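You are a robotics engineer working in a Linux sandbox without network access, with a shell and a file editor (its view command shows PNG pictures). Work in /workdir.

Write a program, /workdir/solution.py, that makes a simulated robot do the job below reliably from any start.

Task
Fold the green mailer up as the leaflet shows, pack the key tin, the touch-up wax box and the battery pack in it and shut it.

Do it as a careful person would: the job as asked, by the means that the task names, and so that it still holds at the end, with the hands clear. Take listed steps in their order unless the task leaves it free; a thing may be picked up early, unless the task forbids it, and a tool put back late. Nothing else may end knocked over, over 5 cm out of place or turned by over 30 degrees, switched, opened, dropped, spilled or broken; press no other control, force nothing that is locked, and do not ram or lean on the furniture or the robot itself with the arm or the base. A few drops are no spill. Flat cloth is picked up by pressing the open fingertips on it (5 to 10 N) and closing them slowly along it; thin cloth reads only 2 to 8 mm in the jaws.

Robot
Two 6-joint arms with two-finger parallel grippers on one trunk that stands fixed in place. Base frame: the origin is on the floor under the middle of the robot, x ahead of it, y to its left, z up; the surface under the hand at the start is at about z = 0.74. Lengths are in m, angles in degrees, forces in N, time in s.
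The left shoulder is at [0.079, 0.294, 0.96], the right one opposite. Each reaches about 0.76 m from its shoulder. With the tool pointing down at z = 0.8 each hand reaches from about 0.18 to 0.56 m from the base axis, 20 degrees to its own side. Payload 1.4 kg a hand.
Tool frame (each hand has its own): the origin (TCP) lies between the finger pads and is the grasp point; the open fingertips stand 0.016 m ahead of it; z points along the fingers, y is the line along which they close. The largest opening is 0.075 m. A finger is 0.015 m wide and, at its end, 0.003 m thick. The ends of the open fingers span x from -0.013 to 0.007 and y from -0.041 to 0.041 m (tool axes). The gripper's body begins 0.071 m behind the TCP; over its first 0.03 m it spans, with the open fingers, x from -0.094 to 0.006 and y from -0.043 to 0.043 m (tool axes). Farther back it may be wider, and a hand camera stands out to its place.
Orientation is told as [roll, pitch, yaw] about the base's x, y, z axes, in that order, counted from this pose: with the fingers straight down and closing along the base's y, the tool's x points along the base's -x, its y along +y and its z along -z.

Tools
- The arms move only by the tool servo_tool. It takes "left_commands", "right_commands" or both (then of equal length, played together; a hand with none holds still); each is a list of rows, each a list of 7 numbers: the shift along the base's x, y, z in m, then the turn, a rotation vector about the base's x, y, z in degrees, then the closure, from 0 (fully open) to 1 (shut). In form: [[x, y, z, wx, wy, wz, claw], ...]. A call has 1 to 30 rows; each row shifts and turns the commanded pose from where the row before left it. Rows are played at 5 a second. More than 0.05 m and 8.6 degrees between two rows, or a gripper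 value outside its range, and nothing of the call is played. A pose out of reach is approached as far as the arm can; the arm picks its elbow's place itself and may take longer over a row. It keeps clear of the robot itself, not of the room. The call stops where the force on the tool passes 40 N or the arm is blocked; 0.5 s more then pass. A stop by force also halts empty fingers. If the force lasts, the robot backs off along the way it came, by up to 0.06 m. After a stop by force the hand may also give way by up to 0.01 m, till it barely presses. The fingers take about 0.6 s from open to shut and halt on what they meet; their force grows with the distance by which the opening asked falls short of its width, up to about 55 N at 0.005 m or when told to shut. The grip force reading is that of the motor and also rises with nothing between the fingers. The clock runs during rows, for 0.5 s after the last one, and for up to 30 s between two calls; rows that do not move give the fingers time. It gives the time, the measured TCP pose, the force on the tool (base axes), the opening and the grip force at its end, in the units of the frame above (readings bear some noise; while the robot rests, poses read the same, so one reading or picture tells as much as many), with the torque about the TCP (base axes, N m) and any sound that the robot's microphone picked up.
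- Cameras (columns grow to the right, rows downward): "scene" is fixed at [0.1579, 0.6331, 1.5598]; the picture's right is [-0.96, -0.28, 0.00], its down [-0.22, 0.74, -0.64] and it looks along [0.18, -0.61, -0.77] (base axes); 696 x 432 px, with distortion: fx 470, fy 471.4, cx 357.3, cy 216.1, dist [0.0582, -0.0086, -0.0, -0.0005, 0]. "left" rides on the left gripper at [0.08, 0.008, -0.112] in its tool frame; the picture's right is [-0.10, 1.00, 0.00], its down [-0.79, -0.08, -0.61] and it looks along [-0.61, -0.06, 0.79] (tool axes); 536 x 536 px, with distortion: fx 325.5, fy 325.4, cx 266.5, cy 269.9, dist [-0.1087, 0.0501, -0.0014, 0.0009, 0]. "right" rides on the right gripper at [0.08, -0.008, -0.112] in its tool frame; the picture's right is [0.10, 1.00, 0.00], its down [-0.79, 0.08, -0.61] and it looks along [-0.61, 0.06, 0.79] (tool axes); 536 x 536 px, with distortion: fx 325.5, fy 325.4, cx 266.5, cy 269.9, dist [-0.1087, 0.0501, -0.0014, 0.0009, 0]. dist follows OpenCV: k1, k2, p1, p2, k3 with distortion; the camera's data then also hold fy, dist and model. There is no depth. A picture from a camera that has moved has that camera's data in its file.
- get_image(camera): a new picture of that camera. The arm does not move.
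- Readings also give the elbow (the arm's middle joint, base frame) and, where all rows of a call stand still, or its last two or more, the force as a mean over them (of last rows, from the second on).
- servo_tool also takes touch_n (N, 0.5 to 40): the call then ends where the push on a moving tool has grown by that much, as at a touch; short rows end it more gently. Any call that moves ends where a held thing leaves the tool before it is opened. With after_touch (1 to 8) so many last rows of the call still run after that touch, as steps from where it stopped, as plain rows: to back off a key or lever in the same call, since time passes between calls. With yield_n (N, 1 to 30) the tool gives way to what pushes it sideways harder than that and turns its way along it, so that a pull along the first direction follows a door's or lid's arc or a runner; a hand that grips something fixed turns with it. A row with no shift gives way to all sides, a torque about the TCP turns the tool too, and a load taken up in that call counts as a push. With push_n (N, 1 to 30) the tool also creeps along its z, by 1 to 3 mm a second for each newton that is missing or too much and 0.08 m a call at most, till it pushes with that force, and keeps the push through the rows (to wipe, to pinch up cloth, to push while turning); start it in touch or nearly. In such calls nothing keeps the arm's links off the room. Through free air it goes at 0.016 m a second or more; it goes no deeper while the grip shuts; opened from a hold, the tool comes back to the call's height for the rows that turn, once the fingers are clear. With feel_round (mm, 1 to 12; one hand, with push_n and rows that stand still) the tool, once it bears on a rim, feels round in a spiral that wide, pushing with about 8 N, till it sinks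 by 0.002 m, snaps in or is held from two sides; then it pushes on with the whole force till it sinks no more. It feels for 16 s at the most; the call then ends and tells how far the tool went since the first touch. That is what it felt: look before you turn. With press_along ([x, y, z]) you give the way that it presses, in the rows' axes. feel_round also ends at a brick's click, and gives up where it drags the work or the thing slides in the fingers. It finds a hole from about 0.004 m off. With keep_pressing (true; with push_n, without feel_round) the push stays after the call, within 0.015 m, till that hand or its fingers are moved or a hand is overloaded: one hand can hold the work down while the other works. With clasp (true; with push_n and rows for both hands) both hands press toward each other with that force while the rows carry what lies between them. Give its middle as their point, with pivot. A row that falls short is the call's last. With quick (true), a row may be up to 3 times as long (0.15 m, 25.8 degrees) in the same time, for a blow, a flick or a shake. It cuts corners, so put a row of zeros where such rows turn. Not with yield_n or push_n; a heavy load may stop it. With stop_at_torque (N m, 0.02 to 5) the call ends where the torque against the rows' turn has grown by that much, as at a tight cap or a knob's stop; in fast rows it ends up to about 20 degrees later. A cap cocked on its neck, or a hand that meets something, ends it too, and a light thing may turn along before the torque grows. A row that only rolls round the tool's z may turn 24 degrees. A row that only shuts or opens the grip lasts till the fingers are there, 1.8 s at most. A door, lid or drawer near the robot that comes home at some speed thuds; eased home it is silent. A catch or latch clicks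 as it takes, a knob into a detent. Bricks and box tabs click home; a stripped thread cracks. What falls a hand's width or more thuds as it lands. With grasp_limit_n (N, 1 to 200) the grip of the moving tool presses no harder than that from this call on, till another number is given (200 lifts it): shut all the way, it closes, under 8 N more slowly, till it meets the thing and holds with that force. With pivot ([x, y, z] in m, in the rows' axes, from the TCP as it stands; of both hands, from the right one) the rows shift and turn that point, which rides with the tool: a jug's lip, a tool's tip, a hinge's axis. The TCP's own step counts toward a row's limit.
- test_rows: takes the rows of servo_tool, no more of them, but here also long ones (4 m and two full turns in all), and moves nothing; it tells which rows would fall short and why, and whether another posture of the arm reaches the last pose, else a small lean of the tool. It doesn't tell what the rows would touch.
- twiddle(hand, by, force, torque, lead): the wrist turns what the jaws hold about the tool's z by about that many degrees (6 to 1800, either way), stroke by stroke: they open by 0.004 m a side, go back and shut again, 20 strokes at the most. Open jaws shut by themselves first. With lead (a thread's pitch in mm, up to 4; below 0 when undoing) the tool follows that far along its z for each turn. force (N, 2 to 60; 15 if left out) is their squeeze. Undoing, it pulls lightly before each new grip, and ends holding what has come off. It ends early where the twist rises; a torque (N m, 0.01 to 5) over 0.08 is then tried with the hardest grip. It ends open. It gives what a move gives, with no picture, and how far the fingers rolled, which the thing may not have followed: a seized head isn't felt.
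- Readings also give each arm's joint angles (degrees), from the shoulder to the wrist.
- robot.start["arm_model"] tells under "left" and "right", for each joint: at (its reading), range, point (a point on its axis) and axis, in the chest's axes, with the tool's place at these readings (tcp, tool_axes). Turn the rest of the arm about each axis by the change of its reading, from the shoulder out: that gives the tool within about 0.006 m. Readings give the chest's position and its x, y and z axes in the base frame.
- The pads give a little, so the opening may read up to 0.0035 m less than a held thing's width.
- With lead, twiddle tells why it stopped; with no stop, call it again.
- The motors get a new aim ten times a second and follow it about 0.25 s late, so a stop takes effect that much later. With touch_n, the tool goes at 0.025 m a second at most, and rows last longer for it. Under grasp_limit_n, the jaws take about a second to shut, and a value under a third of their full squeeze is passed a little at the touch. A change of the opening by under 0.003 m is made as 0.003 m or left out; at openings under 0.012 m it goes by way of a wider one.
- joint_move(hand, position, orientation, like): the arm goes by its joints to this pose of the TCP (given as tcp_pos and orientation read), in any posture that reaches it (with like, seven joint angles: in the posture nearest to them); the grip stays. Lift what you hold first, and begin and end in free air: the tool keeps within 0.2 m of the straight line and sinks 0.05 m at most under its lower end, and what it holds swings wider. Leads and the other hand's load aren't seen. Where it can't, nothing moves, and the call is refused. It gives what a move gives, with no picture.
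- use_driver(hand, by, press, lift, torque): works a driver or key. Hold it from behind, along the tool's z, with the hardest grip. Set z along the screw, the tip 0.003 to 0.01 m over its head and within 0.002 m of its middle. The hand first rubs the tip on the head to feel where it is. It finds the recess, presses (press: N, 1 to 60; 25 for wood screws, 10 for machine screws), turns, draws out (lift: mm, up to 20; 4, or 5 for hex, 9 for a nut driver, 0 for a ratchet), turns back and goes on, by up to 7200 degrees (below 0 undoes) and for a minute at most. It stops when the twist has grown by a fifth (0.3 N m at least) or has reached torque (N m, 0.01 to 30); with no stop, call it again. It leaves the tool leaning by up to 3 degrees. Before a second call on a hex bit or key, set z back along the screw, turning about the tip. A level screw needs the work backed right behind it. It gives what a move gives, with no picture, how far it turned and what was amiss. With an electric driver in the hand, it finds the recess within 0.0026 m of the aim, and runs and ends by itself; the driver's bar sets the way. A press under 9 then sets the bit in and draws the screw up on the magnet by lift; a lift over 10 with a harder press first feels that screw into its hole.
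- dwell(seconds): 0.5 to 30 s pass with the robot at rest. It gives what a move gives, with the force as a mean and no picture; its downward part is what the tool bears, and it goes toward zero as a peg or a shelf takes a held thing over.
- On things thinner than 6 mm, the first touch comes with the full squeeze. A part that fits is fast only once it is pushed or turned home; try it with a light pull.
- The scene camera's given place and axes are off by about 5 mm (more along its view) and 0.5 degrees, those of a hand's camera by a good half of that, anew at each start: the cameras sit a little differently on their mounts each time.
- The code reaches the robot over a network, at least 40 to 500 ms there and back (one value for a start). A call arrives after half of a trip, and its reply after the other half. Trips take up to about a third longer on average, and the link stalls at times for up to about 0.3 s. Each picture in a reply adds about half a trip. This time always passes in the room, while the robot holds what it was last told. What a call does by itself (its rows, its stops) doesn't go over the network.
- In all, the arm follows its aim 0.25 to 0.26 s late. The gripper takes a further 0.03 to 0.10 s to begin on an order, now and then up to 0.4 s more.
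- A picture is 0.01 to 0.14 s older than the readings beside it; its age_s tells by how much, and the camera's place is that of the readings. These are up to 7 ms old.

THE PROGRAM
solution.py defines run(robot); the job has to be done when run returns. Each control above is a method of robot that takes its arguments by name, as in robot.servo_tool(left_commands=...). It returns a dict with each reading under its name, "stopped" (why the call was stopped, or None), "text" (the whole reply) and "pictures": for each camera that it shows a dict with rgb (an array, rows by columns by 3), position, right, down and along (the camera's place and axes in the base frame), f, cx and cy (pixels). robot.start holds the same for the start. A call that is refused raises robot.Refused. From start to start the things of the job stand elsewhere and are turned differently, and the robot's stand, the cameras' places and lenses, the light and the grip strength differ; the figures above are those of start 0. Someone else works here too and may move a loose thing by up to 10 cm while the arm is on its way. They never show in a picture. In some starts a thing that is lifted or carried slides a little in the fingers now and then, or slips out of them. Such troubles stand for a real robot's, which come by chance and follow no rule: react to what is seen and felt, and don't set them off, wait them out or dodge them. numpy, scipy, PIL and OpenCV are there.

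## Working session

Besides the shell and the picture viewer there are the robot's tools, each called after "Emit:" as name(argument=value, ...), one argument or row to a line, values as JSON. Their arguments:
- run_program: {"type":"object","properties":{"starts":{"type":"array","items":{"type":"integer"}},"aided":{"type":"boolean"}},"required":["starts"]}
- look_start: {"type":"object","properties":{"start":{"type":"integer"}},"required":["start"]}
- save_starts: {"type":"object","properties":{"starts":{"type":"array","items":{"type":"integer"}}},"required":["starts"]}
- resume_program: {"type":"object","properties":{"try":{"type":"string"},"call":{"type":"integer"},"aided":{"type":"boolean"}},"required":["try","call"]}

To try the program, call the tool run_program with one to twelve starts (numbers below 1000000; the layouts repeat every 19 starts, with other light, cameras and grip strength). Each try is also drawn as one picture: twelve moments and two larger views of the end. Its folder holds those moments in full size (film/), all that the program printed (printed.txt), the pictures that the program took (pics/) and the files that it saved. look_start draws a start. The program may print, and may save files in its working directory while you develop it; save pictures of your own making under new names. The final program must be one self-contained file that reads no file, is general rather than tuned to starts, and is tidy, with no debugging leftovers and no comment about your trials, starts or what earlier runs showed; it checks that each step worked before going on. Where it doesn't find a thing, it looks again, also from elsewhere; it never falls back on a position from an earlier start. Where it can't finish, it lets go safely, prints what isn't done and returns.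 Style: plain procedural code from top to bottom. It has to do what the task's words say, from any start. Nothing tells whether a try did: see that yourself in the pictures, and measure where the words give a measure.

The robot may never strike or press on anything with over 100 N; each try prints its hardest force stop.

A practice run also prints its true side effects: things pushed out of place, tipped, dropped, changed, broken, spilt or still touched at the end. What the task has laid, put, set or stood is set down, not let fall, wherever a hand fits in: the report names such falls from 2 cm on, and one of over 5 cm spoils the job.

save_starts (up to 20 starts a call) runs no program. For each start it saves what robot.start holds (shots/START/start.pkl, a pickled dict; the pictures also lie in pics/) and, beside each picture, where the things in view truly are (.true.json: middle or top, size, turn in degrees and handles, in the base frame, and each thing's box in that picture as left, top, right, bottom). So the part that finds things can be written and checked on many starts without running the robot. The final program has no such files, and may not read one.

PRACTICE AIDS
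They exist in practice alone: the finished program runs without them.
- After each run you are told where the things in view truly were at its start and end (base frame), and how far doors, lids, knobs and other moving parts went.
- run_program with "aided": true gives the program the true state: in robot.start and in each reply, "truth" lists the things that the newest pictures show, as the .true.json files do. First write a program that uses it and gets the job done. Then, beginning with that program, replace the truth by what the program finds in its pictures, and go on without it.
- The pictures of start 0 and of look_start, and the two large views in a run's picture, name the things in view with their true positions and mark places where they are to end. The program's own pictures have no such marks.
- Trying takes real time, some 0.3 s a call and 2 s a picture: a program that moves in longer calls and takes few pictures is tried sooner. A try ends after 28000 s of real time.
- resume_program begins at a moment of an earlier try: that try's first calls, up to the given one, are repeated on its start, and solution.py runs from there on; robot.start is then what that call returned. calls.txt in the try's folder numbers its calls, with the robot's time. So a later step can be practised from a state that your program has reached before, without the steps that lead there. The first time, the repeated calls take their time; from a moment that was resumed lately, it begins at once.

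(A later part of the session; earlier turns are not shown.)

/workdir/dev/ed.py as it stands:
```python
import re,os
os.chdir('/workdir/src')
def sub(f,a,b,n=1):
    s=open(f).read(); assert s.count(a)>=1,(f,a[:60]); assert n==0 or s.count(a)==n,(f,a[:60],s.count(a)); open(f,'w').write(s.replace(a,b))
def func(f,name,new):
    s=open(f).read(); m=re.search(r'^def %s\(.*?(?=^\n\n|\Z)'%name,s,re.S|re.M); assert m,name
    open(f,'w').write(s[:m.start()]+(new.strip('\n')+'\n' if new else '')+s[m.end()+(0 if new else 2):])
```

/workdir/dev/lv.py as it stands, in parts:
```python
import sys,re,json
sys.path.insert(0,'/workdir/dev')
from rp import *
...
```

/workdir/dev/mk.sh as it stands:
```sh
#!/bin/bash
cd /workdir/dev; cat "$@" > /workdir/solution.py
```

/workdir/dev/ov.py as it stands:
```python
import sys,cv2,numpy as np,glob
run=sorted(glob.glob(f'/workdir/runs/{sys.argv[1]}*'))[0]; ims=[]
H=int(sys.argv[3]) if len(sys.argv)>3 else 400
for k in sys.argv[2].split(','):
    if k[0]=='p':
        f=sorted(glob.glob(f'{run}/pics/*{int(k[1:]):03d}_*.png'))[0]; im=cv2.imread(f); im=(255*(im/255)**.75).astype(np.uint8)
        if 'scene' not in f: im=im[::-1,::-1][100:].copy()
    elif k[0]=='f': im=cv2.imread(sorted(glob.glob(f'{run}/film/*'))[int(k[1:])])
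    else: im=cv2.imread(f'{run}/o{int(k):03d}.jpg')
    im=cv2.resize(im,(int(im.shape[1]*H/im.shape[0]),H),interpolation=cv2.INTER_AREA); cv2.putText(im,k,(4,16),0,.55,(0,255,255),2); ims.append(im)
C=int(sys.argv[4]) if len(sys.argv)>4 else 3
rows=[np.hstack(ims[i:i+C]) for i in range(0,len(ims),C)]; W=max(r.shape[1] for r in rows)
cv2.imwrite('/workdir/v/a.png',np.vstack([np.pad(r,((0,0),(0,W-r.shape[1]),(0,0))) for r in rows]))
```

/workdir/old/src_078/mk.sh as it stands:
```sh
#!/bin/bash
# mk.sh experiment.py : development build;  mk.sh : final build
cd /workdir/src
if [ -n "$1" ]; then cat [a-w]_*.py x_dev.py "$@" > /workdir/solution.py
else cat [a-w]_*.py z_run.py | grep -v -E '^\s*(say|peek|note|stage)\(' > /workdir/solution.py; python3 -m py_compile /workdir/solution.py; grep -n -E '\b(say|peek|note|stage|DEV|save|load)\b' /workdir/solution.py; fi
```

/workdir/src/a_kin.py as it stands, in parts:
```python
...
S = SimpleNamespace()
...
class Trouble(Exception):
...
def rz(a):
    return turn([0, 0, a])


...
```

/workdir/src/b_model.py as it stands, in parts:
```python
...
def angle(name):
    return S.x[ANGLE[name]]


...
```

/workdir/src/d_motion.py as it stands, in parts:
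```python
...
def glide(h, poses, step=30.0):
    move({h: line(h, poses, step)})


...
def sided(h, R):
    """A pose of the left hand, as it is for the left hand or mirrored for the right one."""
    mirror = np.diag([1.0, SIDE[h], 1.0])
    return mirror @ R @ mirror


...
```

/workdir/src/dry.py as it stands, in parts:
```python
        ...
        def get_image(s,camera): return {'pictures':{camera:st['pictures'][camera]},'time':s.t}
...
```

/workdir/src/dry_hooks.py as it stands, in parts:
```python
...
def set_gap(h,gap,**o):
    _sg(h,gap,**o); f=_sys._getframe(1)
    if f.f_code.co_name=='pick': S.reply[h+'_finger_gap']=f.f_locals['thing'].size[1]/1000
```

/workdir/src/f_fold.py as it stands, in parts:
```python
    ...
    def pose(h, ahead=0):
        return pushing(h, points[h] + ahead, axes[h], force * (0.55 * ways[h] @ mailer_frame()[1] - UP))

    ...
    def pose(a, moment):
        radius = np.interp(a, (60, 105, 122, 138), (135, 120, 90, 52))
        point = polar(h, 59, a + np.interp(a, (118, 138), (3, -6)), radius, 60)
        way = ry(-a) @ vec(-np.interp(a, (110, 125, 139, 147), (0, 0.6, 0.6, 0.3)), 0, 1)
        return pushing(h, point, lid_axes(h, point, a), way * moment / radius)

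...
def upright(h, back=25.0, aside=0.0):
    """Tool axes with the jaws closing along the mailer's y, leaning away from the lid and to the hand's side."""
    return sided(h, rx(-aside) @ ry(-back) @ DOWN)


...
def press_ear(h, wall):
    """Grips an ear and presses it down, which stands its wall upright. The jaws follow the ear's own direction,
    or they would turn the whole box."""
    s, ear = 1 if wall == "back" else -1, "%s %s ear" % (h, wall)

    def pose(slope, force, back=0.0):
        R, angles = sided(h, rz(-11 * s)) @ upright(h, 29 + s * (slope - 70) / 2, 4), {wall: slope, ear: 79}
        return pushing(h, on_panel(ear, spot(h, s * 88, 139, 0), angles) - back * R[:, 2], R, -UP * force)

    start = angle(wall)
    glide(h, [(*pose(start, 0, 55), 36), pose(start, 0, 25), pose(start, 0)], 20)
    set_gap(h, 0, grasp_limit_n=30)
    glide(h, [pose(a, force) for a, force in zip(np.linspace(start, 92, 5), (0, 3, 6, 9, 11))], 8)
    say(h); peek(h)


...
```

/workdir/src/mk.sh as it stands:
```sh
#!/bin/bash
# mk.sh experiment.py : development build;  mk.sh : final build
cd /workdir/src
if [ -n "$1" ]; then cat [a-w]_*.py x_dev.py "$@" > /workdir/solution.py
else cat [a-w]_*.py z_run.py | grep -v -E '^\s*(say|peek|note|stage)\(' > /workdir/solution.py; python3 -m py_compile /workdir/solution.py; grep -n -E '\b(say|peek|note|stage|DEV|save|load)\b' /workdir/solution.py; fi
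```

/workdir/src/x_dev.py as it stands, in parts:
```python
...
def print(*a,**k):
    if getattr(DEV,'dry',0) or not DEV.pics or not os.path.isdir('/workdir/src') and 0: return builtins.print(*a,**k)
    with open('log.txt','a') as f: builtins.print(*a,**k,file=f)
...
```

```bash
cd /workdir; python3 dev/ov.py 078_start223 p231,p232,p238,p241,p265,p266,p268,p269,p279,p280,p282,p286,p326,p327,p329,p330 330 4; sed -n 195,275p runs/078_start223/calls.txt | awk '{printf "%s:%s%s ", $1,$2,substr($4,1,1)}'
```

```text
195:387.6g 196:387.9g 197:389.4s 198:389.7g 199:390.0g 200:394.4s 201:394.6g 202:397.5s 203:399.9s 204:400.1g 205:403.0s 206:408.6s 207:410.7s 208:412.9s 209:415.6s 210:417.4s 211:419.3s 212:421.5s 213:423.6s 214:426.4s 215:428.9s 216:433.8s 217:435.3s 218:436.8s 219:439.1s 220:440.7s 221:444.7s 222:445.6s 223:448.1s 224:450.7s 225:452.9s 226:453.2g 227:453.5g 228:455.0s 229:455.3g 230:455.6g 231:468.0s 232:470.6s 233:470.8g 234:473.2s 235:475.9s 236:478.8s 237:481.0s 238:484.2s 239:484.4g 240:484.8g 241:487.2s 242:487.5g 243:490.9s 244:493.2s 245:493.4g 246:496.5s 247:502.1s 248:504.2s 249:506.4s 250:509.1s 251:510.9s 252:512.8s 253:514.9s 254:517.0s 255:519.6s 256:522.2s 257:523.1s 258:524.7s 259:526.8s 260:527.8s 261:529.5s 262:531.1s 263:532.4s 264:533.6s 265:535.2s 266:536.1s 267:537.6s 268:538.9s 269:540.3s 270:543.5s 271:544.4s 272:545.8s 273:547.0s 274:550.3s 275:551.8s 
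```

View /workdir/v/a.png

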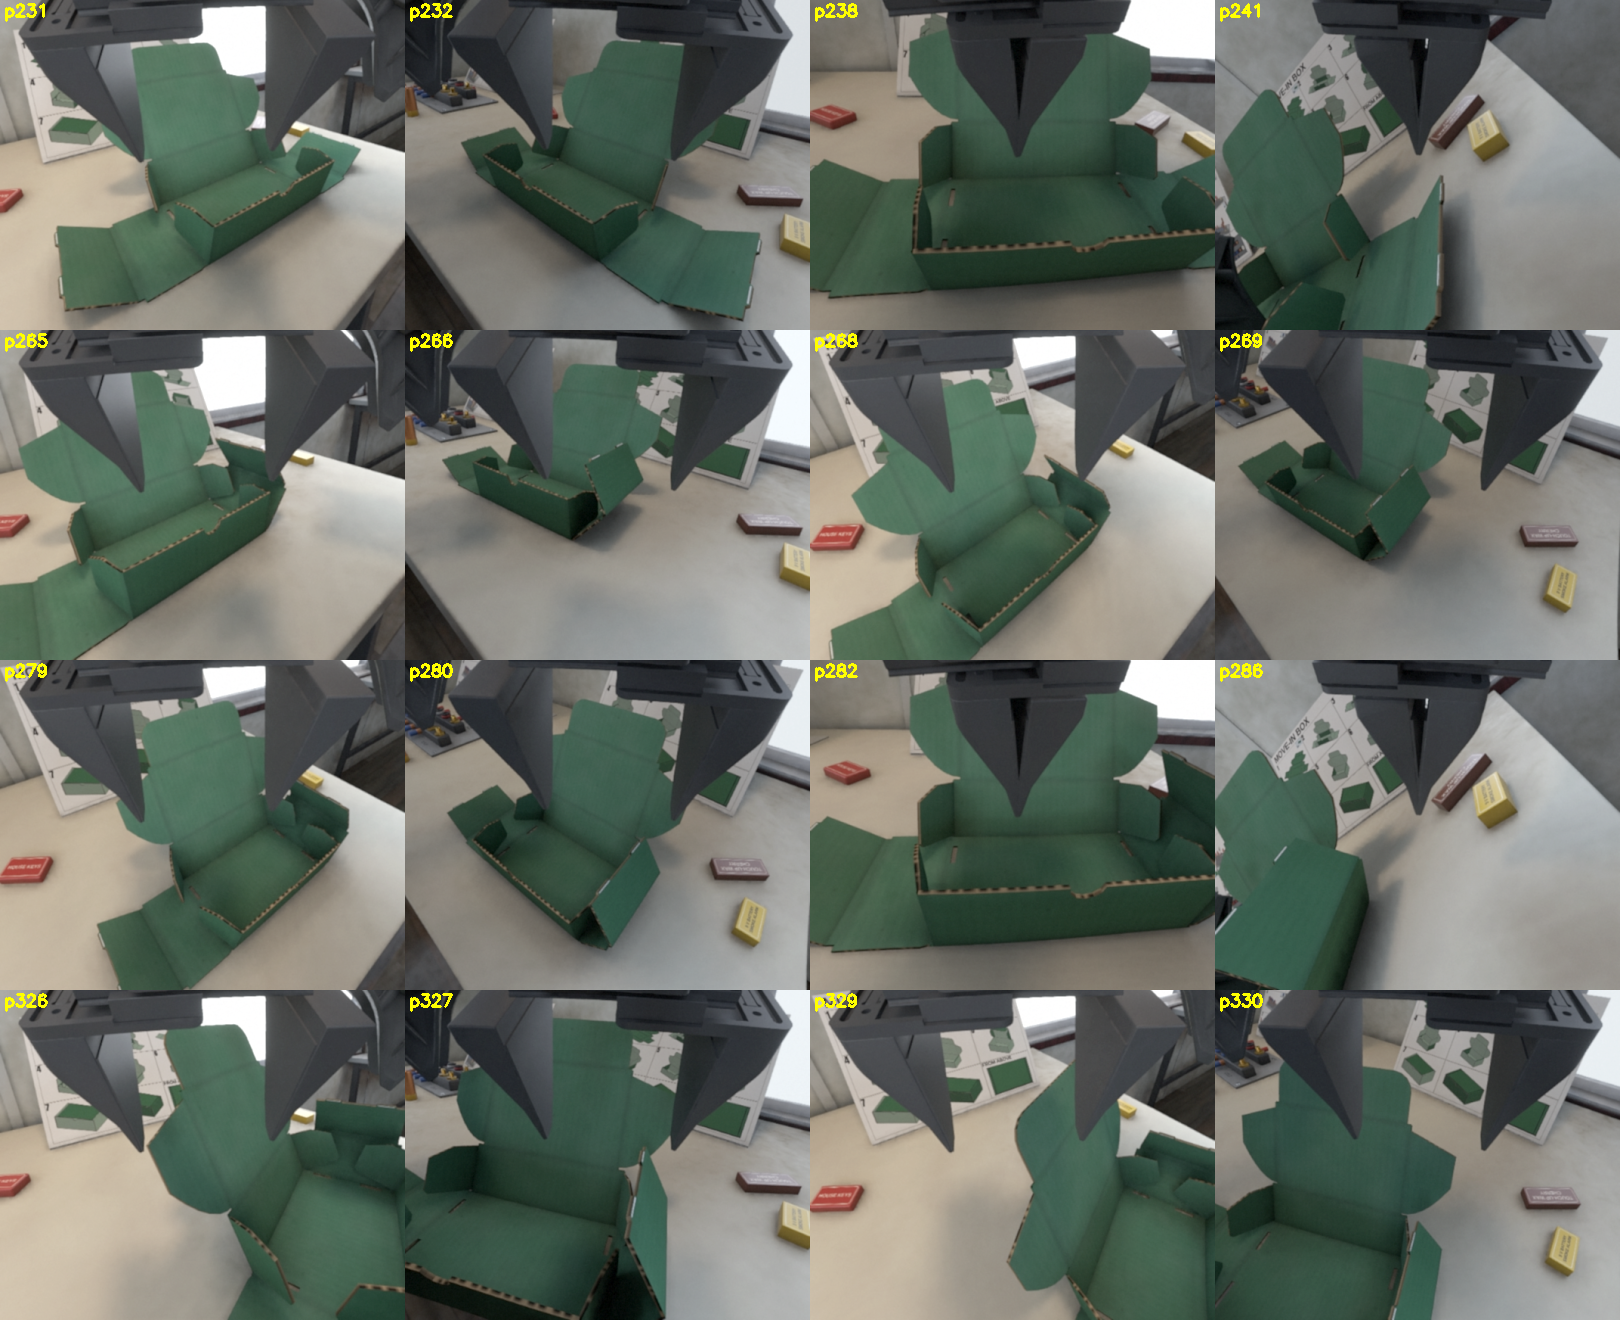

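```bash
cd /workdir; cat > dev/pe.py <<'E'
import sys,re,glob
import numpy as np
for d in sorted(sum((glob.glob('/workdir/runs/'+a+'*') for a in sys.argv[1:]),[])):
    try: L=open(d+'/log.txt').read().splitlines()
    except Exception: continue
    st={}; recs=[]; cur=None
    for l in L:
        m=re.match(r'\s+(pinch )?([lr]) t\d+ aim\[(.*?)\] at\[(.*?)\] F\[(.*?)\] gap(\S+)',l)
        if m: cur=dict(p=bool(m[1]),h=m[2],aim=np.array(m[3].split(),float),at=np.array(m[4].split(),float),F=np.array(m[5].split(),float),gap=float(m[6]),st=dict(st)); recs.append(cur)
        if l.startswith(' #'):
            for k,v,w in re.findall(r'(\w+)=(-?\d+)(?:/(-?\d+))?',l): st[k]=int(w or v)
            recs.append(None); cur=None
        if l.startswith('  TRUE'):
            st.update({k:int(v) for k,v in re.findall(r'(\w+)=(-?\d+)',l)})
            if cur: cur['st']=dict(st)
    for i,r in enumerate(recs):
        if r and r['p'] and i>4 and recs[i-5] is None and all(recs[i-4:i]) and recs[i-2]['h']!=r['h']:
            H=r['h'].upper(); a,b,c,e=recs[i-4:i]
            f=lambda q:f"f{q['st'].get('front')} b{q['st'].get('back')} {q['st'].get(H+'out')}/{q['st'].get(H+'top')}/{q['st'].get(H+'inn')}"
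            print(d[-12:].replace('_start',' '),f(a),'|',f(b),f"z{b['at'][2]:.0f} F{b['F'][2]:.0f} g{b['gap']}",'|',f(c),f"x{c['at'][0]:.0f} z{c['at'][2]:.0f} F{c['F'][2]:.0f} g{c['gap']}",'|',f(e),f"z{e['at'][2]:.0f} F{e['F'][2]:.0f}",'|',f(r),r['gap'])
E
python3 dev/pe.py 073 074 076 079
```

```text
073 116 f81 b64 90/15/84 | f81 b64 89/13/92 z33 F12 g2.4 | f81 b64 86/12/97 x12 z33 F17 g2.4 | f81 b64 90/21/136 z38 F12 | f81 b64 90/52/125 9.8
073 118 f77 b63 89/15/90 | f77 b63 86/13/98 z24 F12 g2.6 | f77 b63 84/11/102 x16 z27 F26 g2.6 | f77 b87 90/18/137 z34 F6 | f77 b87 90/49/127 10.4
073 121 f80 b64 91/14/93 | f80 b64 89/12/100 z27 F12 g2.5 | f80 b87 87/9/104 x16 z29 F18 g2.5 | f80 b87 90/29/132 z32 F-0 | f80 b87 90/55/124 8.1
073 124 f78 b64 90/13/94 | f91 b64 87/11/102 z28 F15 g2.6 | f91 b82 87/9/105 x14 z31 F22 g2.4 | f91 b82 90/33/128 z34 F4 | f91 b82 90/57/123 8.5
073 132 f76 b63 86/12/97 | f76 b63 86/10/101 z29 F12 g2.7 | f76 b63 86/10/106 x15 z30 F15 g2.5 | f76 b63 90/28/132 z33 F4 | f76 b63 90/56/123 8.4
073 133 f79 b66 90/13/89 | f92 b66 87/11/98 z26 F12 g2.6 | f92 b84 84/9/101 x17 z30 F21 g2.6 | f92 b84 90/24/133 z37 F7 | f92 b84 90/55/124 8.8
073 136 f77 b64 91/14/91 | f77 b64 87/11/101 z26 F18 g2.3 | f77 b83 87/9/104 x16 z30 F17 g2.5 | f77 b83 90/29/130 z34 F6 | f77 b83 90/56/123 8.1
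073 138 f76 b63 91/14/93 | f76 b63 88/11/102 z29 F11 g2.5 | f76 b63 88/9/107 x14 z30 F18 g2.5 | f76 b87 90/22/136 z32 F5 | f76 b87 90/57/122 8.4
073 142 f83 b62 90/15/87 | f83 b62 88/13/96 z29 F10 g2.4 | f83 b62 85/11/101 x13 z31 F22 g2.4 | f83 b62 90/22/136 z35 F9 | f83 b62 90/50/127 9.9
073 147 f78 b64 90/14/90 | f78 b64 88/12/99 z26 F11 g2.5 | f78 b64 85/10/103 x17 z30 F21 g2.5 | f78 b64 90/24/135 z34 F8 | f78 b64 90/55/124 8.4
073 149 f76 b63 90/14/91 | f91 b63 87/12/100 z27 F14 g2.4 | f91 b63 86/10/104 x14 z29 F22 g2.6 | f87 b86 90/24/135 z34 F8 | f87 b86 90/53/125 9.6
074 153 f78 b65 90/15/89 | f78 b65 85/12/98 z21 F10 g2.4 | f78 b65 85/10/101 x20 z25 F18 g2.4 | f88 b65 90/26/132 z35 F5 | f88 b65 90/56/123 8.8
074 153 f81 b74 87/28/81 | f81 b74 87/28/81 z29 F17 g2.4 | f81 b74 81/39/81 x13 z31 F21 g2.4 | f89 b74 90/56/111 z31 F3 | f89 b74 90/58/121 8.4
074 153 f82 b74 86/26/86 | f82 b74 86/31/84 z29 F11 g2.4 | f82 b74 81/40/81 x13 z31 F22 g2.4 | f82 b74 90/57/113 z30 F1 | f89 b74 90/60/120 8.4
074 156 f79 b66 88/12/94 | f79 b66 85/9/99 z23 F12 g2.5 | f79 b66 84/9/103 x19 z27 F16 g2.3 | f79 b66 90/24/132 z36 F7 | f79 b66 90/55/124 9.0
074 156 f81 b75 85/34/73 | f81 b75 85/34/73 z24 F12 g2.5 | f81 b75 79/43/75 x19 z28 F21 g2.5 | f81 b75 90/58/109 z34 F3 | f81 b75 90/61/118 8.8
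074 158 f81 b64 90/14/90 | f81 b64 86/11/99 z23 F15 g2.4 | f81 b64 86/11/102 x17 z26 F15 g2.4 | f81 b64 90/23/135 z36 F7 | f81 b64 90/56/123 8.9
074 159 f78 b63 90/13/90 | f78 b63 87/11/101 z25 F12 g2.5 | f78 b84 87/9/103 x16 z29 F20 g2.5 | f78 b84 90/22/134 z36 F8 | f78 b84 90/56/124 8.3
074 160 f79 b64 90/14/92 | f79 b64 86/9/101 z23 F10 g2.3 | f79 b64 86/9/103 x19 z26 F21 g2.5 | f79 b64 90/20/137 z34 F3 | f79 b64 90/55/124 8.6
074 161 f76 b63 89/15/89 | f76 b63 84/12/96 z23 F13 g2.4 | f76 b63 84/10/99 x20 z28 F20 g2.5 | f76 b63 90/20/135 z37 F7 | f76 b63 90/52/125 10.2
074 163 f78 b65 89/14/89 | f78 b65 86/11/99 z29 F12 g2.6 | f78 b65 84/10/103 x15 z31 F20 g2.3 | f78 b65 90/28/132 z33 F4 | f78 b65 90/54/125 8.4
074 164 f78 b64 90/14/89 | f78 b64 87/12/98 z26 F11 g2.4 | f78 b64 85/10/102 x16 z30 F19 g2.4 | f78 b85 90/25/133 z36 F6 | f78 b85 90/49/127 10.5
074 165 f81 b64 90/15/86 | f81 b64 88/13/96 z28 F15 g2.4 | f81 b64 86/11/101 x15 z29 F22 g2.4 | f81 b64 90/19/137 z36 F5 | f81 b64 90/48/127 10.5
074 167 f76 b63 90/15/90 | f76 b63 87/13/98 z28 F11 g2.3 | f76 b63 85/11/102 x14 z30 F22 g2.5 | f76 b63 90/21/136 z34 F5 | f76 b63 90/49/127 10.1
074 168 f77 b64 89/14/93 | f91 b64 86/12/99 z23 F12 g2.4 | f91 b64 84/10/104 x18 z27 F18 g2.4 | f91 b64 90/30/129 z34 F7 | f91 b64 90/56/123 8.3
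074 169 f77 b65 90/14/91 | f77 b65 87/12/98 z23 F10 g2.4 | f77 b65 87/10/102 x18 z27 F20 g2.4 | f90 b65 90/30/129 z34 F4 | f90 b65 90/57/123 8.8
076 153 f78 b64 90/14/91 | f78 b64 88/12/103 z27 F12 g2.4 | f78 b64 86/10/105 x16 z28 F17 g2.4 | f78 b64 90/19/137 z34 F5 | f78 b64 90/56/123 8.4
076 156 f78 b63 88/15/88 | f78 b63 84/13/95 z23 F10 g2.3 | f78 b63 83/11/98 x25 z30 F13 g2.3 | f78 b63 90/26/130 z36 F8 | f78 b63 90/56/123 8.3
076 163 f77 b66 90/12/92 | f77 b66 88/10/103 z28 F12 g2.6 | f77 b66 88/8/103 x16 z29 F16 g2.6 | f77 b66 90/29/132 z32 F3 | f77 b66 90/54/125 8.4
076 203 f76 b63 90/15/89 | f76 b63 90/13/95 z23 F14 g2.5 | f76 b63 86/11/98 x22 z27 F12 g2.5 | f76 b63 90/32/128 z33 F3 | f76 b63 90/56/123 8.1
076 210 f79 b65 91/14/86 | f90 b65 89/12/96 z27 F11 g2.5 | f90 b87 89/10/99 x16 z29 F15 g2.3 | f90 b87 89/19/137 z37 F6 | f90 b87 89/55/124 8.6
076 211 f80 b64 90/13/97 | f80 b64 89/11/105 z24 F15 g2.6 | f80 b64 89/9/105 x22 z28 F11 g2.4 | f80 b64 90/32/128 z33 F3 | f80 b64 90/56/124 8.2
079 217 f80 b64 90/14/89 | f80 b64 90/12/97 z30 F13 g2.5 | f80 b64 88/10/99 x21 z33 F20 g2.5 | f80 b64 90/21/135 z35 F3 | f80 b64 90/53/125 8.5
079 218 f83 b63 90/14/92 | f83 b63 87/12/100 z26 F15 g2.5 | f83 b63 87/10/102 x20 z31 F12 g2.4 | f83 b63 90/26/131 z35 F4 | f83 b63 90/55/124 8.1
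079 221 f77 b63 91/15/90 | f77 b63 88/12/101 z28 F12 g2.5 | f77 b63 88/10/101 x21 z33 F22 g2.5 | f77 b63 90/23/134 z36 F7 | f77 b63 90/53/125 8.9
079 223 f78 b64 90/15/92 | f90 b64 88/13/101 z29 F12 g2.5 | f90 b84 86/11/103 x17 z30 F15 g2.2 | f90 b84 90/29/130 z34 F3 | f90 b84 90/55/124 8.1
```

```bash
cd /workdir; cp solution.py /tmp/keep.py; cat > solution.py <<'E'
import numpy as np
def run(robot):
    r=robot.start
    for h in ('left','right'): print(h,r[h+'_tcp_pos'],r[h+'_orientation'],r[h+'_contact_force'],r[h+'_finger_gap'],r.get('stopped'))
    T={}
    for c in ('left','right','scene'):
        T.update({t['name']:t for t in robot.get_image(camera=c)['truth']})
    m=T.get('green mailer'); print(m and (m['centre'],m['yaw'],m['tilt']))
    print({k[13:]:t['now'] for k,t in T.items() if 'now' in t})
E
```

```text
(no output)
```

Emit:
resume_program(
  try="078_start223",
  call=216,
  aided=true,
)

```text
start 223: the program ran to its end; ended at 435 s after 3 calls; force stops 1, the hardest at 43 N; side effects: kit box left front ear is still touched; kit box right side is still touched; kit box right roll is still touched; kit box right inner is still touched; picture: runs/084_start223/film.png
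truly, at the start (base frame, m): green mailer middle [0.418, 0.091, 0.741], turned -86.0 degrees; key tin middle [0.619, 0.364, 0.748], turned -122.0 degrees; green mailer inside top [0.422, 0.092, 0.743], turned -86.0 degrees; touch-up wax box middle [0.583, -0.168, 0.748], turned 126.0 degrees; battery pack middle [0.332, -0.145, 0.749], turned -42.0 degrees; green mailer right front ear middle [0.338, -0.036, 0.741], turned to -0.0 degrees (shut 90.0, open 0.0); green mailer right inner wall middle [0.433, -0.107, 0.741], turned to 0.0 degrees (shut 90.0, open 0.0); green mailer right wall top middle [0.43, -0.073, 0.741], turned to 0.0 degrees (shut 90.0, open 0.0); green mailer left front ear middle [0.32, 0.206, 0.741], turned to -0.0 degrees (shut 90.0, open 0.0); green mailer right outer wall middle [0.428, -0.038, 0.741], turned to -0.0 degrees (shut 90.0, open 0.0); green mailer left outer wall middle [0.409, 0.221, 0.741], turned to -0.0 degrees (shut 90.0, open 0.0); green mailer left wall top middle [0.406, 0.256, 0.741], turned to 0.0 degrees (shut 90.0, open 0.0); green mailer left inner wall middle [0.404, 0.29, 0.741], turned to 0.0 degrees (shut 90.0, open 0.0); green mailer front wall middle [0.328, 0.085, 0.741], turned to 0.0 degrees (shut 90.0, open 0.0); green mailer left back ear middle [0.498, 0.219, 0.741], turned to 0.0 degrees (shut 90.0, open 0.0); green mailer right back ear middle [0.516, -0.023, 0.741], turned to 0.0 degrees (shut 90.0, open 0.0)
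truly, at the end (base frame, m): green mailer middle [0.41, 0.071, 0.741], turned -85.0 degrees; key tin middle [0.619, 0.364, 0.748], turned -122.0 degrees; touch-up wax box middle [0.583, -0.168, 0.748], turned 126.0 degrees; battery pack middle [0.507, -0.203, 0.749], turned 1.0 degrees; green mailer right wall top middle [0.418, -0.025, 0.808], turned to 8.7 degrees (shut 90.0, open 0.0); green mailer right inner wall middle [0.416, 0.001, 0.794], turned to 113.3 degrees (shut 90.0, open 0.0); green mailer left front ear middle [0.369, 0.167, 0.771], turned to 81.7 degrees (shut 90.0, open 0.0); green mailer right outer wall middle [0.418, -0.026, 0.773], turned to 90.6 degrees (shut 90.0, open 0.0); green mailer left back ear middle [0.45, 0.182, 0.779], turned to 63.9 degrees (shut 90.0, open 0.0); green mailer right back ear middle [0.465, -0.019, 0.78], turned to 91.1 degrees (shut 90.0, open 0.0); green mailer left outer wall middle [0.398, 0.201, 0.742], turned to 0.4 degrees (shut 90.0, open 0.0); green mailer right front ear middle [0.385, -0.022, 0.771], turned to 98.5 degrees (shut 90.0, open 0.0); green mailer left wall top middle [0.395, 0.236, 0.742], turned to 1.5 degrees (shut 90.0, open 0.0); green mailer left inner wall middle [0.393, 0.265, 0.758], turned to 29.7 degrees (shut 90.0, open 0.0); green mailer right lid wing middle [0.526, -0.029, 0.853], turned to 4.3 degrees (shut 90.0, open 0.0); green mailer back wall middle [0.481, 0.077, 0.77], turned to 65.9 degrees (shut 90.0, open 0.0)
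truly, parts that move: green mailer right front ear turns from 90 (shut) to 0 (open) degrees: -0 at the start, -68.7 to 151.3 on the way, 98.5 at the end; green mailer right inner wall turns from 90 (shut) to 0 (open) degrees: 0 at the start, 0 to 116.2 on the way, 113.3 at the end; green mailer right wall top turns from 90 (shut) to 0 (open) degrees: 0 at the start, 0 to 15.3 on the way, 8.7 at the end; green mailer left front ear turns from 90 (shut) to 0 (open) degrees: -0 at the start, -72.3 to 155.4 on the way, 81.7 at the end; green mailer right outer wall turns from 90 (shut) to 0 (open) degrees: -0 at the start, -0.2 to 90.9 on the way, 90.6 at the end; green mailer left outer wall turns from 90 (shut) to 0 (open) degrees: -0 at the start, -1.2 to 6 on the way, 0.4 at the end; green mailer left wall top turns from 90 (shut) to 0 (open) degrees: 0 at the start, -0.8 to 9.1 on the way, 1.5 at the end; green mailer left inner wall turns from 90 (shut) to 0 (open) degrees: 0 at the start, 0 to 65.1 on the way, 29.7 at the end
left [0.4072, 0.1661, 0.7798] [-1.5, -39.5, -12.5] [2.8, 1.0, 7.9] 0.0 None
right [0.426, -0.0091, 0.8161] [13.4, -49.5, -12.9] [-8.2, -6.1, 22.4] 0.0203 None
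([0.41, 0.071, 0.741], -85.0, 0)
{'right wall top': 8.7, 'right inner wall': 113.3, 'left front ear': 81.7, 'right outer wall': 90.6, 'left back ear': 63.9, 'right back ear': 91.1, 'left outer wall': 0.4, 'right front ear': 98.3, 'left wall top': 1.5, 'left inner wall': 29.7, 'right lid wing': 4.3, 'back wall': 65.8}
```

```bash
cd /workdir; ls runs/084_start223/pics | tail -8; python3 - <<'E'
import cv2,numpy as np,glob
fs=sorted(glob.glob('/workdir/runs/084_start223/pics/*.png'))[-3:]
ims=[cv2.imread(f) if 'scene' in f else cv2.imread(f)[::-1,::-1] for f in fs]
ims=[cv2.resize(i,(i.shape[1]*600//i.shape[0],600)) for i in ims]
cv2.imwrite('/workdir/v/a.png',(255*(np.hstack(ims)/255)**.75).astype(np.uint8))
E
for r in 076_start153 076_start156 076_start163 076_start203 076_start210 076_start211 079_start217 079_start218 079_start221 079_start223; do grep -B1 'DONE folding the left ears' runs/$r/log.txt | head -1 | cut -c1-150; done
```

```text
256_left.json
256_left.png
257_right.json
257_right.png
258_scene.json
258_scene.png
 #42 lrlr t393 821/1029 d[3 1 0] box[426  19  -1] T[437 16 -2] Lfe=79 Lbe=74/72
 #42 lrlr t404 792/1020 d[5 2 0] box[398  18  -1] T[400 13 -2] Lfe=77 Lbe=75/73
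 #42 lrlr t403 801/1032 d[2 0 1] box[393  22   1] T[389 23 1] Lfe=77 Lbe=74/71
 #45 lrlr t376 767/949 d[4 2 0] box[418  50   0] T[428 39 -1] Lfe=79 Lbe=74/72 Rtop=6/1
 #42 lrlr t454 780/980 d[3 2 0] box[426  18  -1] T[436 14 -2] Lfe=81 Lbe=76/74
 #39 lrlr t480 772/972 d[6 2 0] box[392  23   0] T[396 41 3] Lfe=80 Lbe=76/74 Rtop=6/0
 #45 lrlr t425 821/1045 d[0 0 0] box[400  41  -2] T[413 44 -2] Lfe=78 Lbe=71/68
 #47 lrlr t420 782/1014 d[1 0 0] box[396  22  -1] T[397 22 -2] Lfe=83 Lbe=72/70
 #42 lrlr t385 818/1025 d[2 2 0] box[410  18  -1] T[421 17 -1] Lfe=76 Lbe=74/71
 #42 lrlr t388 772/1012 d[ 2  0 -1] box[403  50  -1] T[406 59 0] Lfe=79 Lbe=73/71
```

View /workdir/v/a.png

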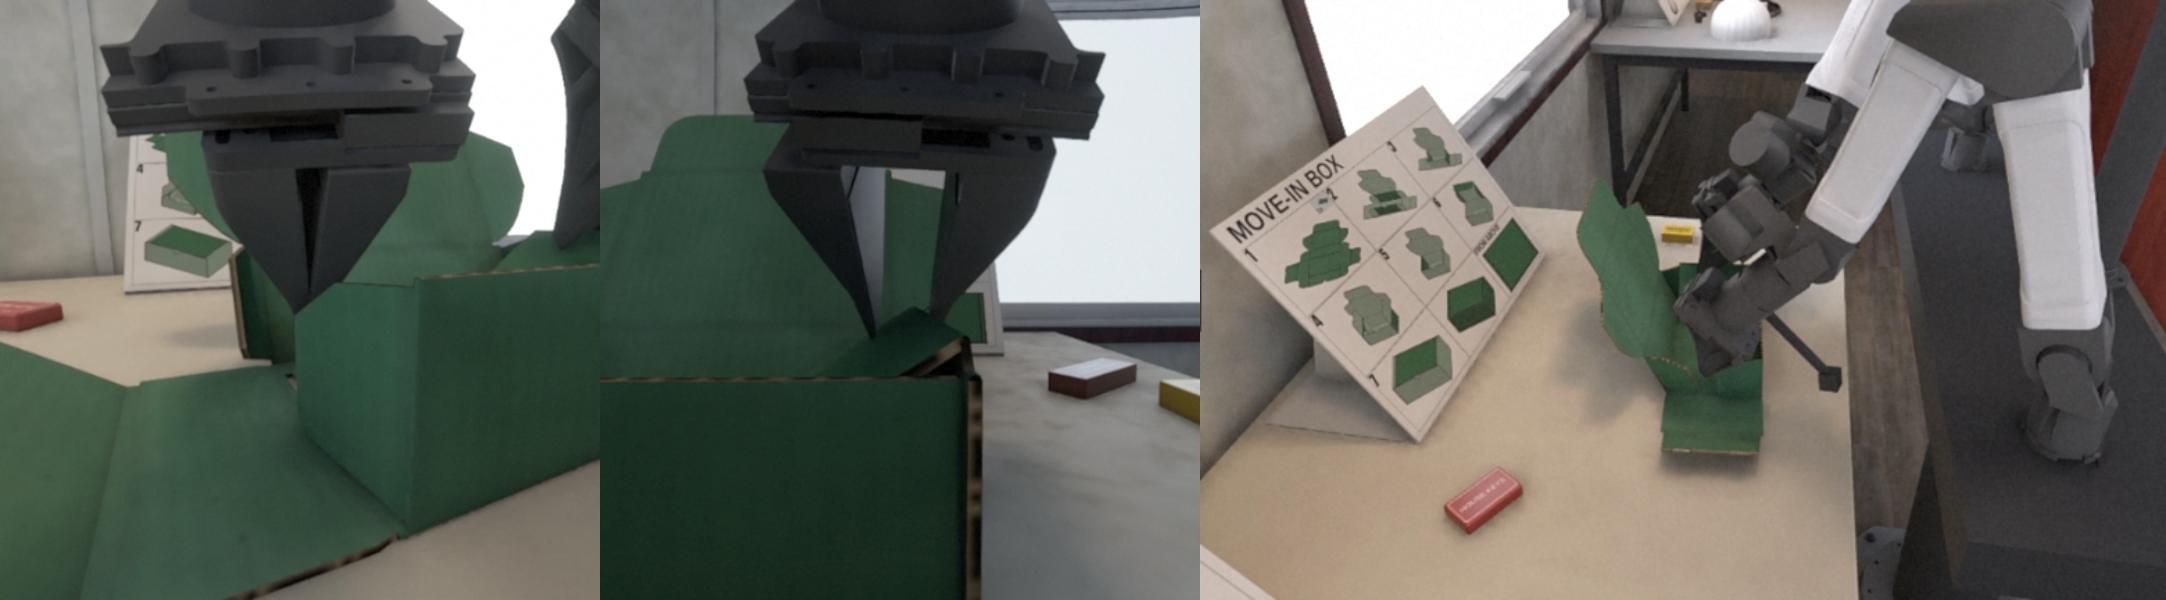

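```bash
cd /workdir/src; python3 - <<'E'
import sys; sys.path.insert(0,'/workdir/dev')
from ed import *
sub('f_fold.py','''    def pose(slope, force, back=0.0):
        R, angles = sided(h, rz(-11 * s)) @ upright(h, 29 + s * (slope - 70) / 2, 4), {wall: slope, ear: 79}
''','''    def pose(slope, force, back=0.0):
        angles = {wall: slope, ear: min(angle(ear), 79) if back else 79}
        R = sided(h, rz(-11 * s)) @ upright(h, 29 + s * (slope - 70) / 2, 4)
''')
sub('f_fold.py','''    glide(h, [(*pose(start, 0, 55), 36), pose(start, 0, 25), pose(start, 0)], 20)
    set_gap(h, 0, grasp_limit_n=30)
''','''    glide(h, [(*pose(start, 0, 55), 60), pose(start, 0, 25), pose(start, 0)], 20)
    set_gap(h, 0, grasp_limit_n=30)
    if S.reply[h + "_finger_gap"] < 0.001:
        raise Trouble("the %s is not held" % ear)
''')
E
cd /workdir; python3 - <<'E'
import re,glob
out=[]
for d in sorted(glob.glob('runs/07[3-9]*')):
    try: L=open(d+'/log.txt').read().splitlines()
    except Exception: continue
    st={}; cur=None; n=0
    for l in L:
        if l.startswith(' #'): n=0
        m=re.match(r'\s+(pinch )?([lr]) t\d+ aim\[(.*?)\] at\[(.*?)\] F\[(.*?)\] gap(\S+)',l)
        if m:
            cur=None
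            if m[1]: n+=1
            if n and m[1] and n>1: cur=(m[2].upper(),float(m[6]),'P')
            elif n and not m[1]: cur=(m[2].upper(),float(m[6]),'s')
        if l.startswith('  TRUE'):
            st.update({k:int(v) for k,v in re.findall(r'(\w+)=(-?\d+)',l)})
            if cur: out.append((cur[2],st.get(cur[0]+'top'),cur[1])); cur=None
print(' '.join(f'{t}:{g}' for k,t,g in sorted(out) if k=='P'))
import numpy as np
for lo,hi in ((50,62),(62,70),(70,76),(76,80),(80,83),(83,91)):
    g=[g for k,t,g in out if k=='s' and lo<=t<hi]; print(lo,hi,len(g),np.percentile(g,[0,10,50,90,100]))
E
```

```text
59:8.4 59:8.4 59:8.4 59:8.5 61:8.6 61:8.8 61:9.0 61:9.0 64:9.2 64:9.2 64:9.2 65:8.7 69:9.0 69:9.2 70:9.0 71:9.0 71:9.0 71:9.2 71:9.6 72:9.2 72:9.5 73:8.6 73:8.8 73:9.2 73:9.6 74:8.4 74:8.6 74:9.2 74:9.4 74:9.4 75:8.6 75:8.8 75:9.0 75:9.2 77:8.6 80:8.6 80:8.6 80:8.6 80:8.6 80:8.6 80:8.7 80:9.4 80:9.6 81:8.6 81:8.6 81:8.6 81:8.7 81:8.8 81:8.9 81:9.0 81:9.0 82:8.7 82:9.0 82:9.4 83:8.6 83:9.5 85:8.7 86:8.6 89:8.6 89:8.6 90:8.6 90:8.6 90:8.6 90:8.6
50 62 95 [ 8.4  8.7  9.3 10.8 12.5]
62 70 94 [ 8.5  9.  10.  10.8 11.2]
70 76 74 [ 9.1  9.2  9.5 10.8 12.7]
76 80 31 [ 9.1  9.2  9.3  9.6 10.2]
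80 83 52 [ 9.2  9.2  9.4 10.4 10.7]
83 91 26 [ 9.2   9.2   9.35  9.4  10.5 ]
```

```bash
cd /workdir/src; ./mk.sh z_run.py; cat dall.sh; time ./dall.sh 2>&1 | tail -25 | cut -c1-200
```

```text
#!/bin/bash
( python3 dry.py 0,1,2,3,4,5,6,7,8,9 "$@" > /tmp/d1.txt 2>&1 & python3 dry.py 10,11,12,13,14,15,16,17,18 "$@" > /tmp/d2.txt 2>&1; wait )
cat /tmp/d1.txt /tmp/d2.txt | grep -v "^   " | cut -c1-200 | tr '\n' ';' | sed 's/;\([0-9][0-9]* \)/\n\1/g; s/DRY //g; s/\.//g; s/  */ /g; s/\[ /[/g; s/ dry ok//g; s/aside //g' | cut -c1-260; echo
0 628 305;tou [475 -162 -1] [516 -162 0];bat [265 -217 80] [484 -226 0]
1 648 311;bat [559 -300 115] [556 -328 0];pull tou [633 -272 -86] [584 -255 -86];pull tou [584 -255 -86] [535 -238 -86];tou [633 -272 -86] [532 -240 0]
2 604 297;key [283 321 159] [356 358 0];bat [311 -276 158] [356 -306 0]
3 629 304;tou [478 -200 99] [516 -224 0];key [537 262 -125] [540 264 0]
4 630 305;key [389 256 -6] [492 296 0];bat [558 -108 126] [500 -288 0]
5 638 306;key [561 175 -81] [548 216 0];tou [254 -253 150] [484 -312 0]
6 597 288;key [649 240 -57] [548 238 0]
7 626 305;key [444 263 -27] [492 296 0];bat [281 -386 176] [356 -376 0]
8 626 303;key [437 300 98] [492 326 0];tou [473 -161 15] [524 -162 0]
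9 610 289
10 632 306;key [493 276 50] [508 280 0];tou [393 -243 -107] [396 -312 0]
11 629 305;tou [592 -139 19] [548 -216 0];bat [508 -135 75] [508 -280 0]
12 626 304;key [425 297 59] [428 352 0];bat [340 -290 -138] [540 -272 0]
13 650 308;pull key [701 202 -72] [666 241 -72];pull key [666 241 -72] [631 279 -72];pull key [631 279 -72] [596 318 -72];key [701 202 -72] [548 334 0]
14 629 303;bat [332 -146 -42] [516 -202 0];tou [583 -169 126] [420 -178 0]
15 579 278
16 647 309;key [462 174 67] [508 216 0];pull tou [586 -296 82] [544 -265 82];tou [586 -296 82] [548 -264 0]
17 620 297;bat [334 -269 -168] [484 -228 0]
18 624 304;tou [470 -107 175] [516 -138 0];bat [427 -229 -115] [428 -282 0];

real	1m20.866s
user	2m29.431s
sys	0m1.305s
```

Emit:
run_program(
  starts=[218,223,142,161,159,165,138,213,222,156],
  aided=true,
)

```text
start 218: the program ran to its end; ended at 766 s after 512 calls; force stops 2, the hardest at 44 N; side effects: none; picture: runs/085_start218/film.png
truly, at the start (base frame, m): green mailer middle [0.359, -0.065, 0.741], turned -111.0 degrees; key tin middle [0.607, 0.198, 0.748], turned -10.0 degrees; green mailer inside top [0.362, -0.066, 0.743], turned -111.0 degrees; touch-up wax box middle [0.598, -0.312, 0.748], turned -135.0 degrees; battery pack middle [0.377, -0.333, 0.749], turned -64.0 degrees; green mailer right inner wall middle [0.287, -0.251, 0.741], turned to 0.0 degrees (shut 90.0, open 0.0); green mailer right wall top middle [0.299, -0.219, 0.741], turned to 0.0 degrees (shut 90.0, open 0.0); green mailer front wall middle [0.275, -0.032, 0.741], turned to 0.0 degrees (shut 90.0, open 0.0); green mailer left front ear middle [0.319, 0.08, 0.741], turned to -0.0 degrees (shut 90.0, open 0.0); green mailer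 right outer wall middle [0.312, -0.186, 0.741], turned to -0.0 degrees (shut 90.0, open 0.0); green mailer right back ear middle [0.398, -0.21, 0.741], turned to 0.0 degrees (shut 90.0, open 0.0); green mailer right front ear middle [0.232, -0.146, 0.741], turned to -0.0 degrees (shut 90.0, open 0.0); green mailer left outer wall middle [0.406, 0.056, 0.741], turned to -0.0 degrees (shut 90.0, open 0.0); green mailer left wall top middle [0.418, 0.089, 0.741], turned to 0.0 degrees (shut 90.0, open 0.0); green mailer right lid wing middle [0.487, -0.233, 0.741], turned to 0.0 degrees (shut 90.0, open 0.0); green mailer left inner wall middle [0.431, 0.121, 0.741], turned to 0.0 degrees (shut 90.0, open 0.0)
truly, at the end (base frame, m): green mailer middle [0.393, 0.015, 0.741], turned -90.0 degrees; green mailer left wall top middle [0.394, 0.11, 0.805], turned to 78.8 degrees (shut 90.0, open 0.0); green mailer right wall top middle [0.392, -0.08, 0.805], turned to 85.2 degrees (shut 90.0, open 0.0); green mailer left lid wing middle [0.394, 0.096, 0.779], turned to 103.2 degrees (shut 90.0, open 0.0); green mailer left front ear middle [0.361, 0.11, 0.772], turned to 89.5 degrees (shut 90.0, open 0.0); green mailer right lid wing middle [0.393, -0.067, 0.779], turned to 102.2 degrees (shut 90.0, open 0.0); green mailer left inner wall middle [0.394, 0.106, 0.775], turned to 100.5 degrees (shut 90.0, open 0.0); green mailer left outer wall middle [0.394, 0.113, 0.773], turned to 89.7 degrees (shut 90.0, open 0.0); green mailer right outer wall middle [0.392, -0.084, 0.773], turned to 89.6 degrees (shut 90.0, open 0.0); green mailer right inner wall middle [0.392, -0.077, 0.774], turned to 94.2 degrees (shut 90.0, open 0.0); green mailer lid middle [0.394, 0.015,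 0.802], turned to 91.5 degrees (shut 90.0, open 0.0); green mailer front wall middle [0.334, 0.015, 0.773], turned to 89.3 degrees (shut 90.0, open 0.0); green mailer tuck flap middle [0.337, 0.015, 0.772], turned to 88.1 degrees (shut 90.0, open 0.0); green mailer back wall middle [0.452, 0.014, 0.773], turned to 90.8 degrees (shut 90.0, open 0.0)
truly, parts that move: green mailer right inner wall turns from 90 (shut) to 0 (open) degrees: 0 at the start, 0 to 138.1 on the way, 94.2 at the end; green mailer right wall top turns from 90 (shut) to 0 (open) degrees: 0 at the start, 0 to 87.2 on the way, 85.2 at the end; green mailer front wall turns from 90 (shut) to 0 (open) degrees: 0 at the start, 0 to 159.4 on the way, 89.3 at the end; green mailer left front ear turns from 90 (shut) to 0 (open) degrees: -0 at the start, -71.8 to 166.2 on the way, 89.5 at the end; green mailer right outer wall turns from 90 (shut) to 0 (open) degrees: -0 at the start, -0.1 to 90.6 on the way, 89.6 at the end; green mailer right back ear turns from 90 (shut) to 0 (open) degrees: 0 at the start, -12.9 to 133 on the way, 89.5 at the end; green mailer right front ear turns from 90 (shut) to 0 (open) degrees: -0 at the start, -67.6 to 154.3 on the way, 89.5 at the end; green mailer left outer wall turns from 90 (shut) to 0 (open) degrees: -0 at the start, -0.2 to 90.6 on the way, 89.7 at the end

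start 223: the program ran to its end; ended at 892 s after 552 calls; force stops 0; side effects: none; picture: runs/085_start223/film.png
truly, at the start (base frame, m): green mailer middle [0.418, 0.091, 0.741], turned -86.0 degrees; key tin middle [0.619, 0.364, 0.748], turned -122.0 degrees; green mailer inside top [0.422, 0.092, 0.743], turned -86.0 degrees; touch-up wax box middle [0.583, -0.168, 0.748], turned 126.0 degrees; battery pack middle [0.332, -0.145, 0.749], turned -42.0 degrees; green mailer right front ear middle [0.338, -0.036, 0.741], turned to -0.0 degrees (shut 90.0, open 0.0); green mailer right inner wall middle [0.433, -0.107, 0.741], turned to 0.0 degrees (shut 90.0, open 0.0); green mailer right wall top middle [0.43, -0.073, 0.741], turned to 0.0 degrees (shut 90.0, open 0.0); green mailer left front ear middle [0.32, 0.206, 0.741], turned to -0.0 degrees (shut 90.0, open 0.0); green mailer right outer wall middle [0.428, -0.038, 0.741], turned to -0.0 degrees (shut 90.0, open 0.0); green mailer left outer wall middle [0.409, 0.221, 0.741], turned to -0.0 degrees (shut 90.0, open 0.0); green mailer left wall top middle [0.406, 0.256, 0.741], turned to 0.0 degrees (shut 90.0, open 0.0); green mailer left inner wall middle [0.404, 0.29, 0.741], turned to 0.0 degrees (shut 90.0, open 0.0); green mailer front wall middle [0.328, 0.085, 0.741], turned to 0.0 degrees (shut 90.0, open 0.0); green mailer left back ear middle [0.498, 0.219, 0.741], turned to 0.0 degrees (shut 90.0, open 0.0); green mailer right back ear middle [0.516, -0.023, 0.741], turned to 0.0 degrees (shut 90.0, open 0.0)
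truly, at the end (base frame, m): green mailer middle [0.384, 0.017, 0.741], turned -89.0 degrees; green mailer left wall top middle [0.382, 0.112, 0.805], turned to 84.4 degrees (shut 90.0, open 0.0); green mailer right wall top middle [0.387, -0.078, 0.805], turned to 78.0 degrees (shut 90.0, open 0.0); green mailer left lid wing middle [0.383, 0.099, 0.779], turned to 103.1 degrees (shut 90.0, open 0.0); green mailer left front ear middle [0.348, 0.111, 0.772], turned to 89.5 degrees (shut 90.0, open 0.0); green mailer right lid wing middle [0.387, -0.066, 0.779], turned to 99.9 degrees (shut 90.0, open 0.0); green mailer left inner wall middle [0.382, 0.109, 0.774], turned to 95.0 degrees (shut 90.0, open 0.0); green mailer left outer wall middle [0.381, 0.116, 0.773], turned to 89.6 degrees (shut 90.0, open 0.0); green mailer right inner wall middle [0.386, -0.074, 0.775], turned to 101.2 degrees (shut 90.0, open 0.0); green mailer right outer wall middle [0.387, -0.081, 0.773], turned to 89.7 degrees (shut 90.0, open 0.0); green mailer lid middle [0.385, 0.017, 0.802], turned to 91.5 degrees (shut 90.0, open 0.0); green mailer front wall middle [0.325, 0.016, 0.773], turned to 89.3 degrees (shut 90.0, open 0.0); green mailer tuck flap middle [0.328, 0.016, 0.772], turned to 88.1 degrees (shut 90.0, open 0.0); green mailer back wall middle [0.443, 0.019, 0.773], turned to 90.8 degrees (shut 90.0, open 0.0)
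truly, parts that move: green mailer right front ear turns from 90 (shut) to 0 (open) degrees: -0 at the start, -64.5 to 149.7 on the way, 89.5 at the end; green mailer right inner wall turns from 90 (shut) to 0 (open) degrees: 0 at the start, 0 to 136.3 on the way, 101.2 at the end; green mailer right wall top turns from 90 (shut) to 0 (open) degrees: 0 at the start, 0 to 81.4 on the way, 78 at the end; green mailer left front ear turns from 90 (shut) to 0 (open) degrees: -0 at the start, -64.5 to 154.6 on the way, 89.5 at the end; green mailer right outer wall turns from 90 (shut) to 0 (open) degrees: -0 at the start, -0.4 to 90.5 on the way, 89.7 at the end; green mailer left outer wall turns from 90 (shut) to 0 (open) degrees: -0 at the start, -0.4 to 90.6 on the way, 89.6 at the end; green mailer left wall top turns from 90 (shut) to 0 (open) degrees: 0 at the start, -1.1 to 86.5 on the way, 84.4 at the end; green mailer left inner wall turns from 90 (shut) to 0 (open) degrees: 0 at the start, 0 to 136.9 on the way, 95 at the end

start 142: the program ran to its end; ended at 738 s after 478 calls; force stops 0; side effects: none; picture: runs/085_start142/film.png
truly, at the start (base frame, m): green mailer middle [0.359, -0.065, 0.741], turned -111.0 degrees; key tin middle [0.607, 0.198, 0.748], turned -10.0 degrees; green mailer inside top [0.362, -0.066, 0.743], turned -111.0 degrees; touch-up wax box middle [0.598, -0.312, 0.748], turned -135.0 degrees; battery pack middle [0.377, -0.333, 0.749], turned -64.0 degrees; green mailer right inner wall middle [0.287, -0.251, 0.741], turned to 0.0 degrees (shut 90.0, open 0.0); green mailer right wall top middle [0.299, -0.219, 0.741], turned to 0.0 degrees (shut 90.0, open 0.0); green mailer right outer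 wall middle [0.312, -0.186, 0.741], turned to -0.0 degrees (shut 90.0, open 0.0); green mailer right back ear middle [0.398, -0.21, 0.741], turned to 0.0 degrees (shut 90.0, open 0.0); green mailer right front ear middle [0.232, -0.146, 0.741], turned to -0.0 degrees (shut 90.0, open 0.0); green mailer left front ear middle [0.319, 0.08, 0.741], turned to -0.0 degrees (shut 90.0, open 0.0); green mailer front wall middle [0.275, -0.032, 0.741], turned to 0.0 degrees (shut 90.0, open 0.0); green mailer right lid wing middle [0.487, -0.233, 0.741], turned to 0.0 degrees (shut 90.0, open 0.0); green mailer left outer wall middle [0.406, 0.056, 0.741], turned to -0.0 degrees (shut 90.0, open 0.0); green mailer back wall middle [0.443, -0.098, 0.741], turned to -0.0 degrees (shut 90.0, open 0.0); green mailer left wall top middle [0.418, 0.089, 0.741], turned to 0.0 degrees (shut 90.0, open 0.0)
truly, at the end (base frame, m): green mailer middle [0.385, 0.006, 0.741], turned -89.0 degrees; green mailer left wall top middle [0.384, 0.101, 0.805], turned to 85.3 degrees (shut 90.0, open 0.0); green mailer right wall top middle [0.386, -0.089, 0.805], turned to 84.4 degrees (shut 90.0, open 0.0); green mailer left lid wing middle [0.385, 0.088, 0.779], turned to 103.1 degrees (shut 90.0, open 0.0); green mailer left front ear middle [0.351, 0.101, 0.772], turned to 89.5 degrees (shut 90.0, open 0.0); green mailer left inner wall middle [0.384, 0.098, 0.774], turned to 94.0 degrees (shut 90.0, open 0.0); green mailer left outer wall middle [0.384, 0.105, 0.773], turned to 89.6 degrees (shut 90.0, open 0.0); green mailer right front ear middle [0.353, -0.089, 0.772], turned to 89.5 degrees (shut 90.0, open 0.0); green mailer right lid wing middle [0.387, -0.077, 0.779], turned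 to 99.8 degrees (shut 90.0, open 0.0); green mailer lid middle [0.386, 0.006, 0.802], turned to 91.5 degrees (shut 90.0, open 0.0); green mailer right outer wall middle [0.386, -0.092, 0.773], turned to 89.6 degrees (shut 90.0, open 0.0); green mailer right inner wall middle [0.386, -0.085, 0.774], turned to 94.9 degrees (shut 90.0, open 0.0); green mailer front wall middle [0.325, 0.006, 0.773], turned to 89.2 degrees (shut 90.0, open 0.0); green mailer tuck flap middle [0.329, 0.006, 0.772], turned to 88.1 degrees (shut 90.0, open 0.0); green mailer back wall middle [0.443, 0.007, 0.773], turned to 90.8 degrees (shut 90.0, open 0.0)
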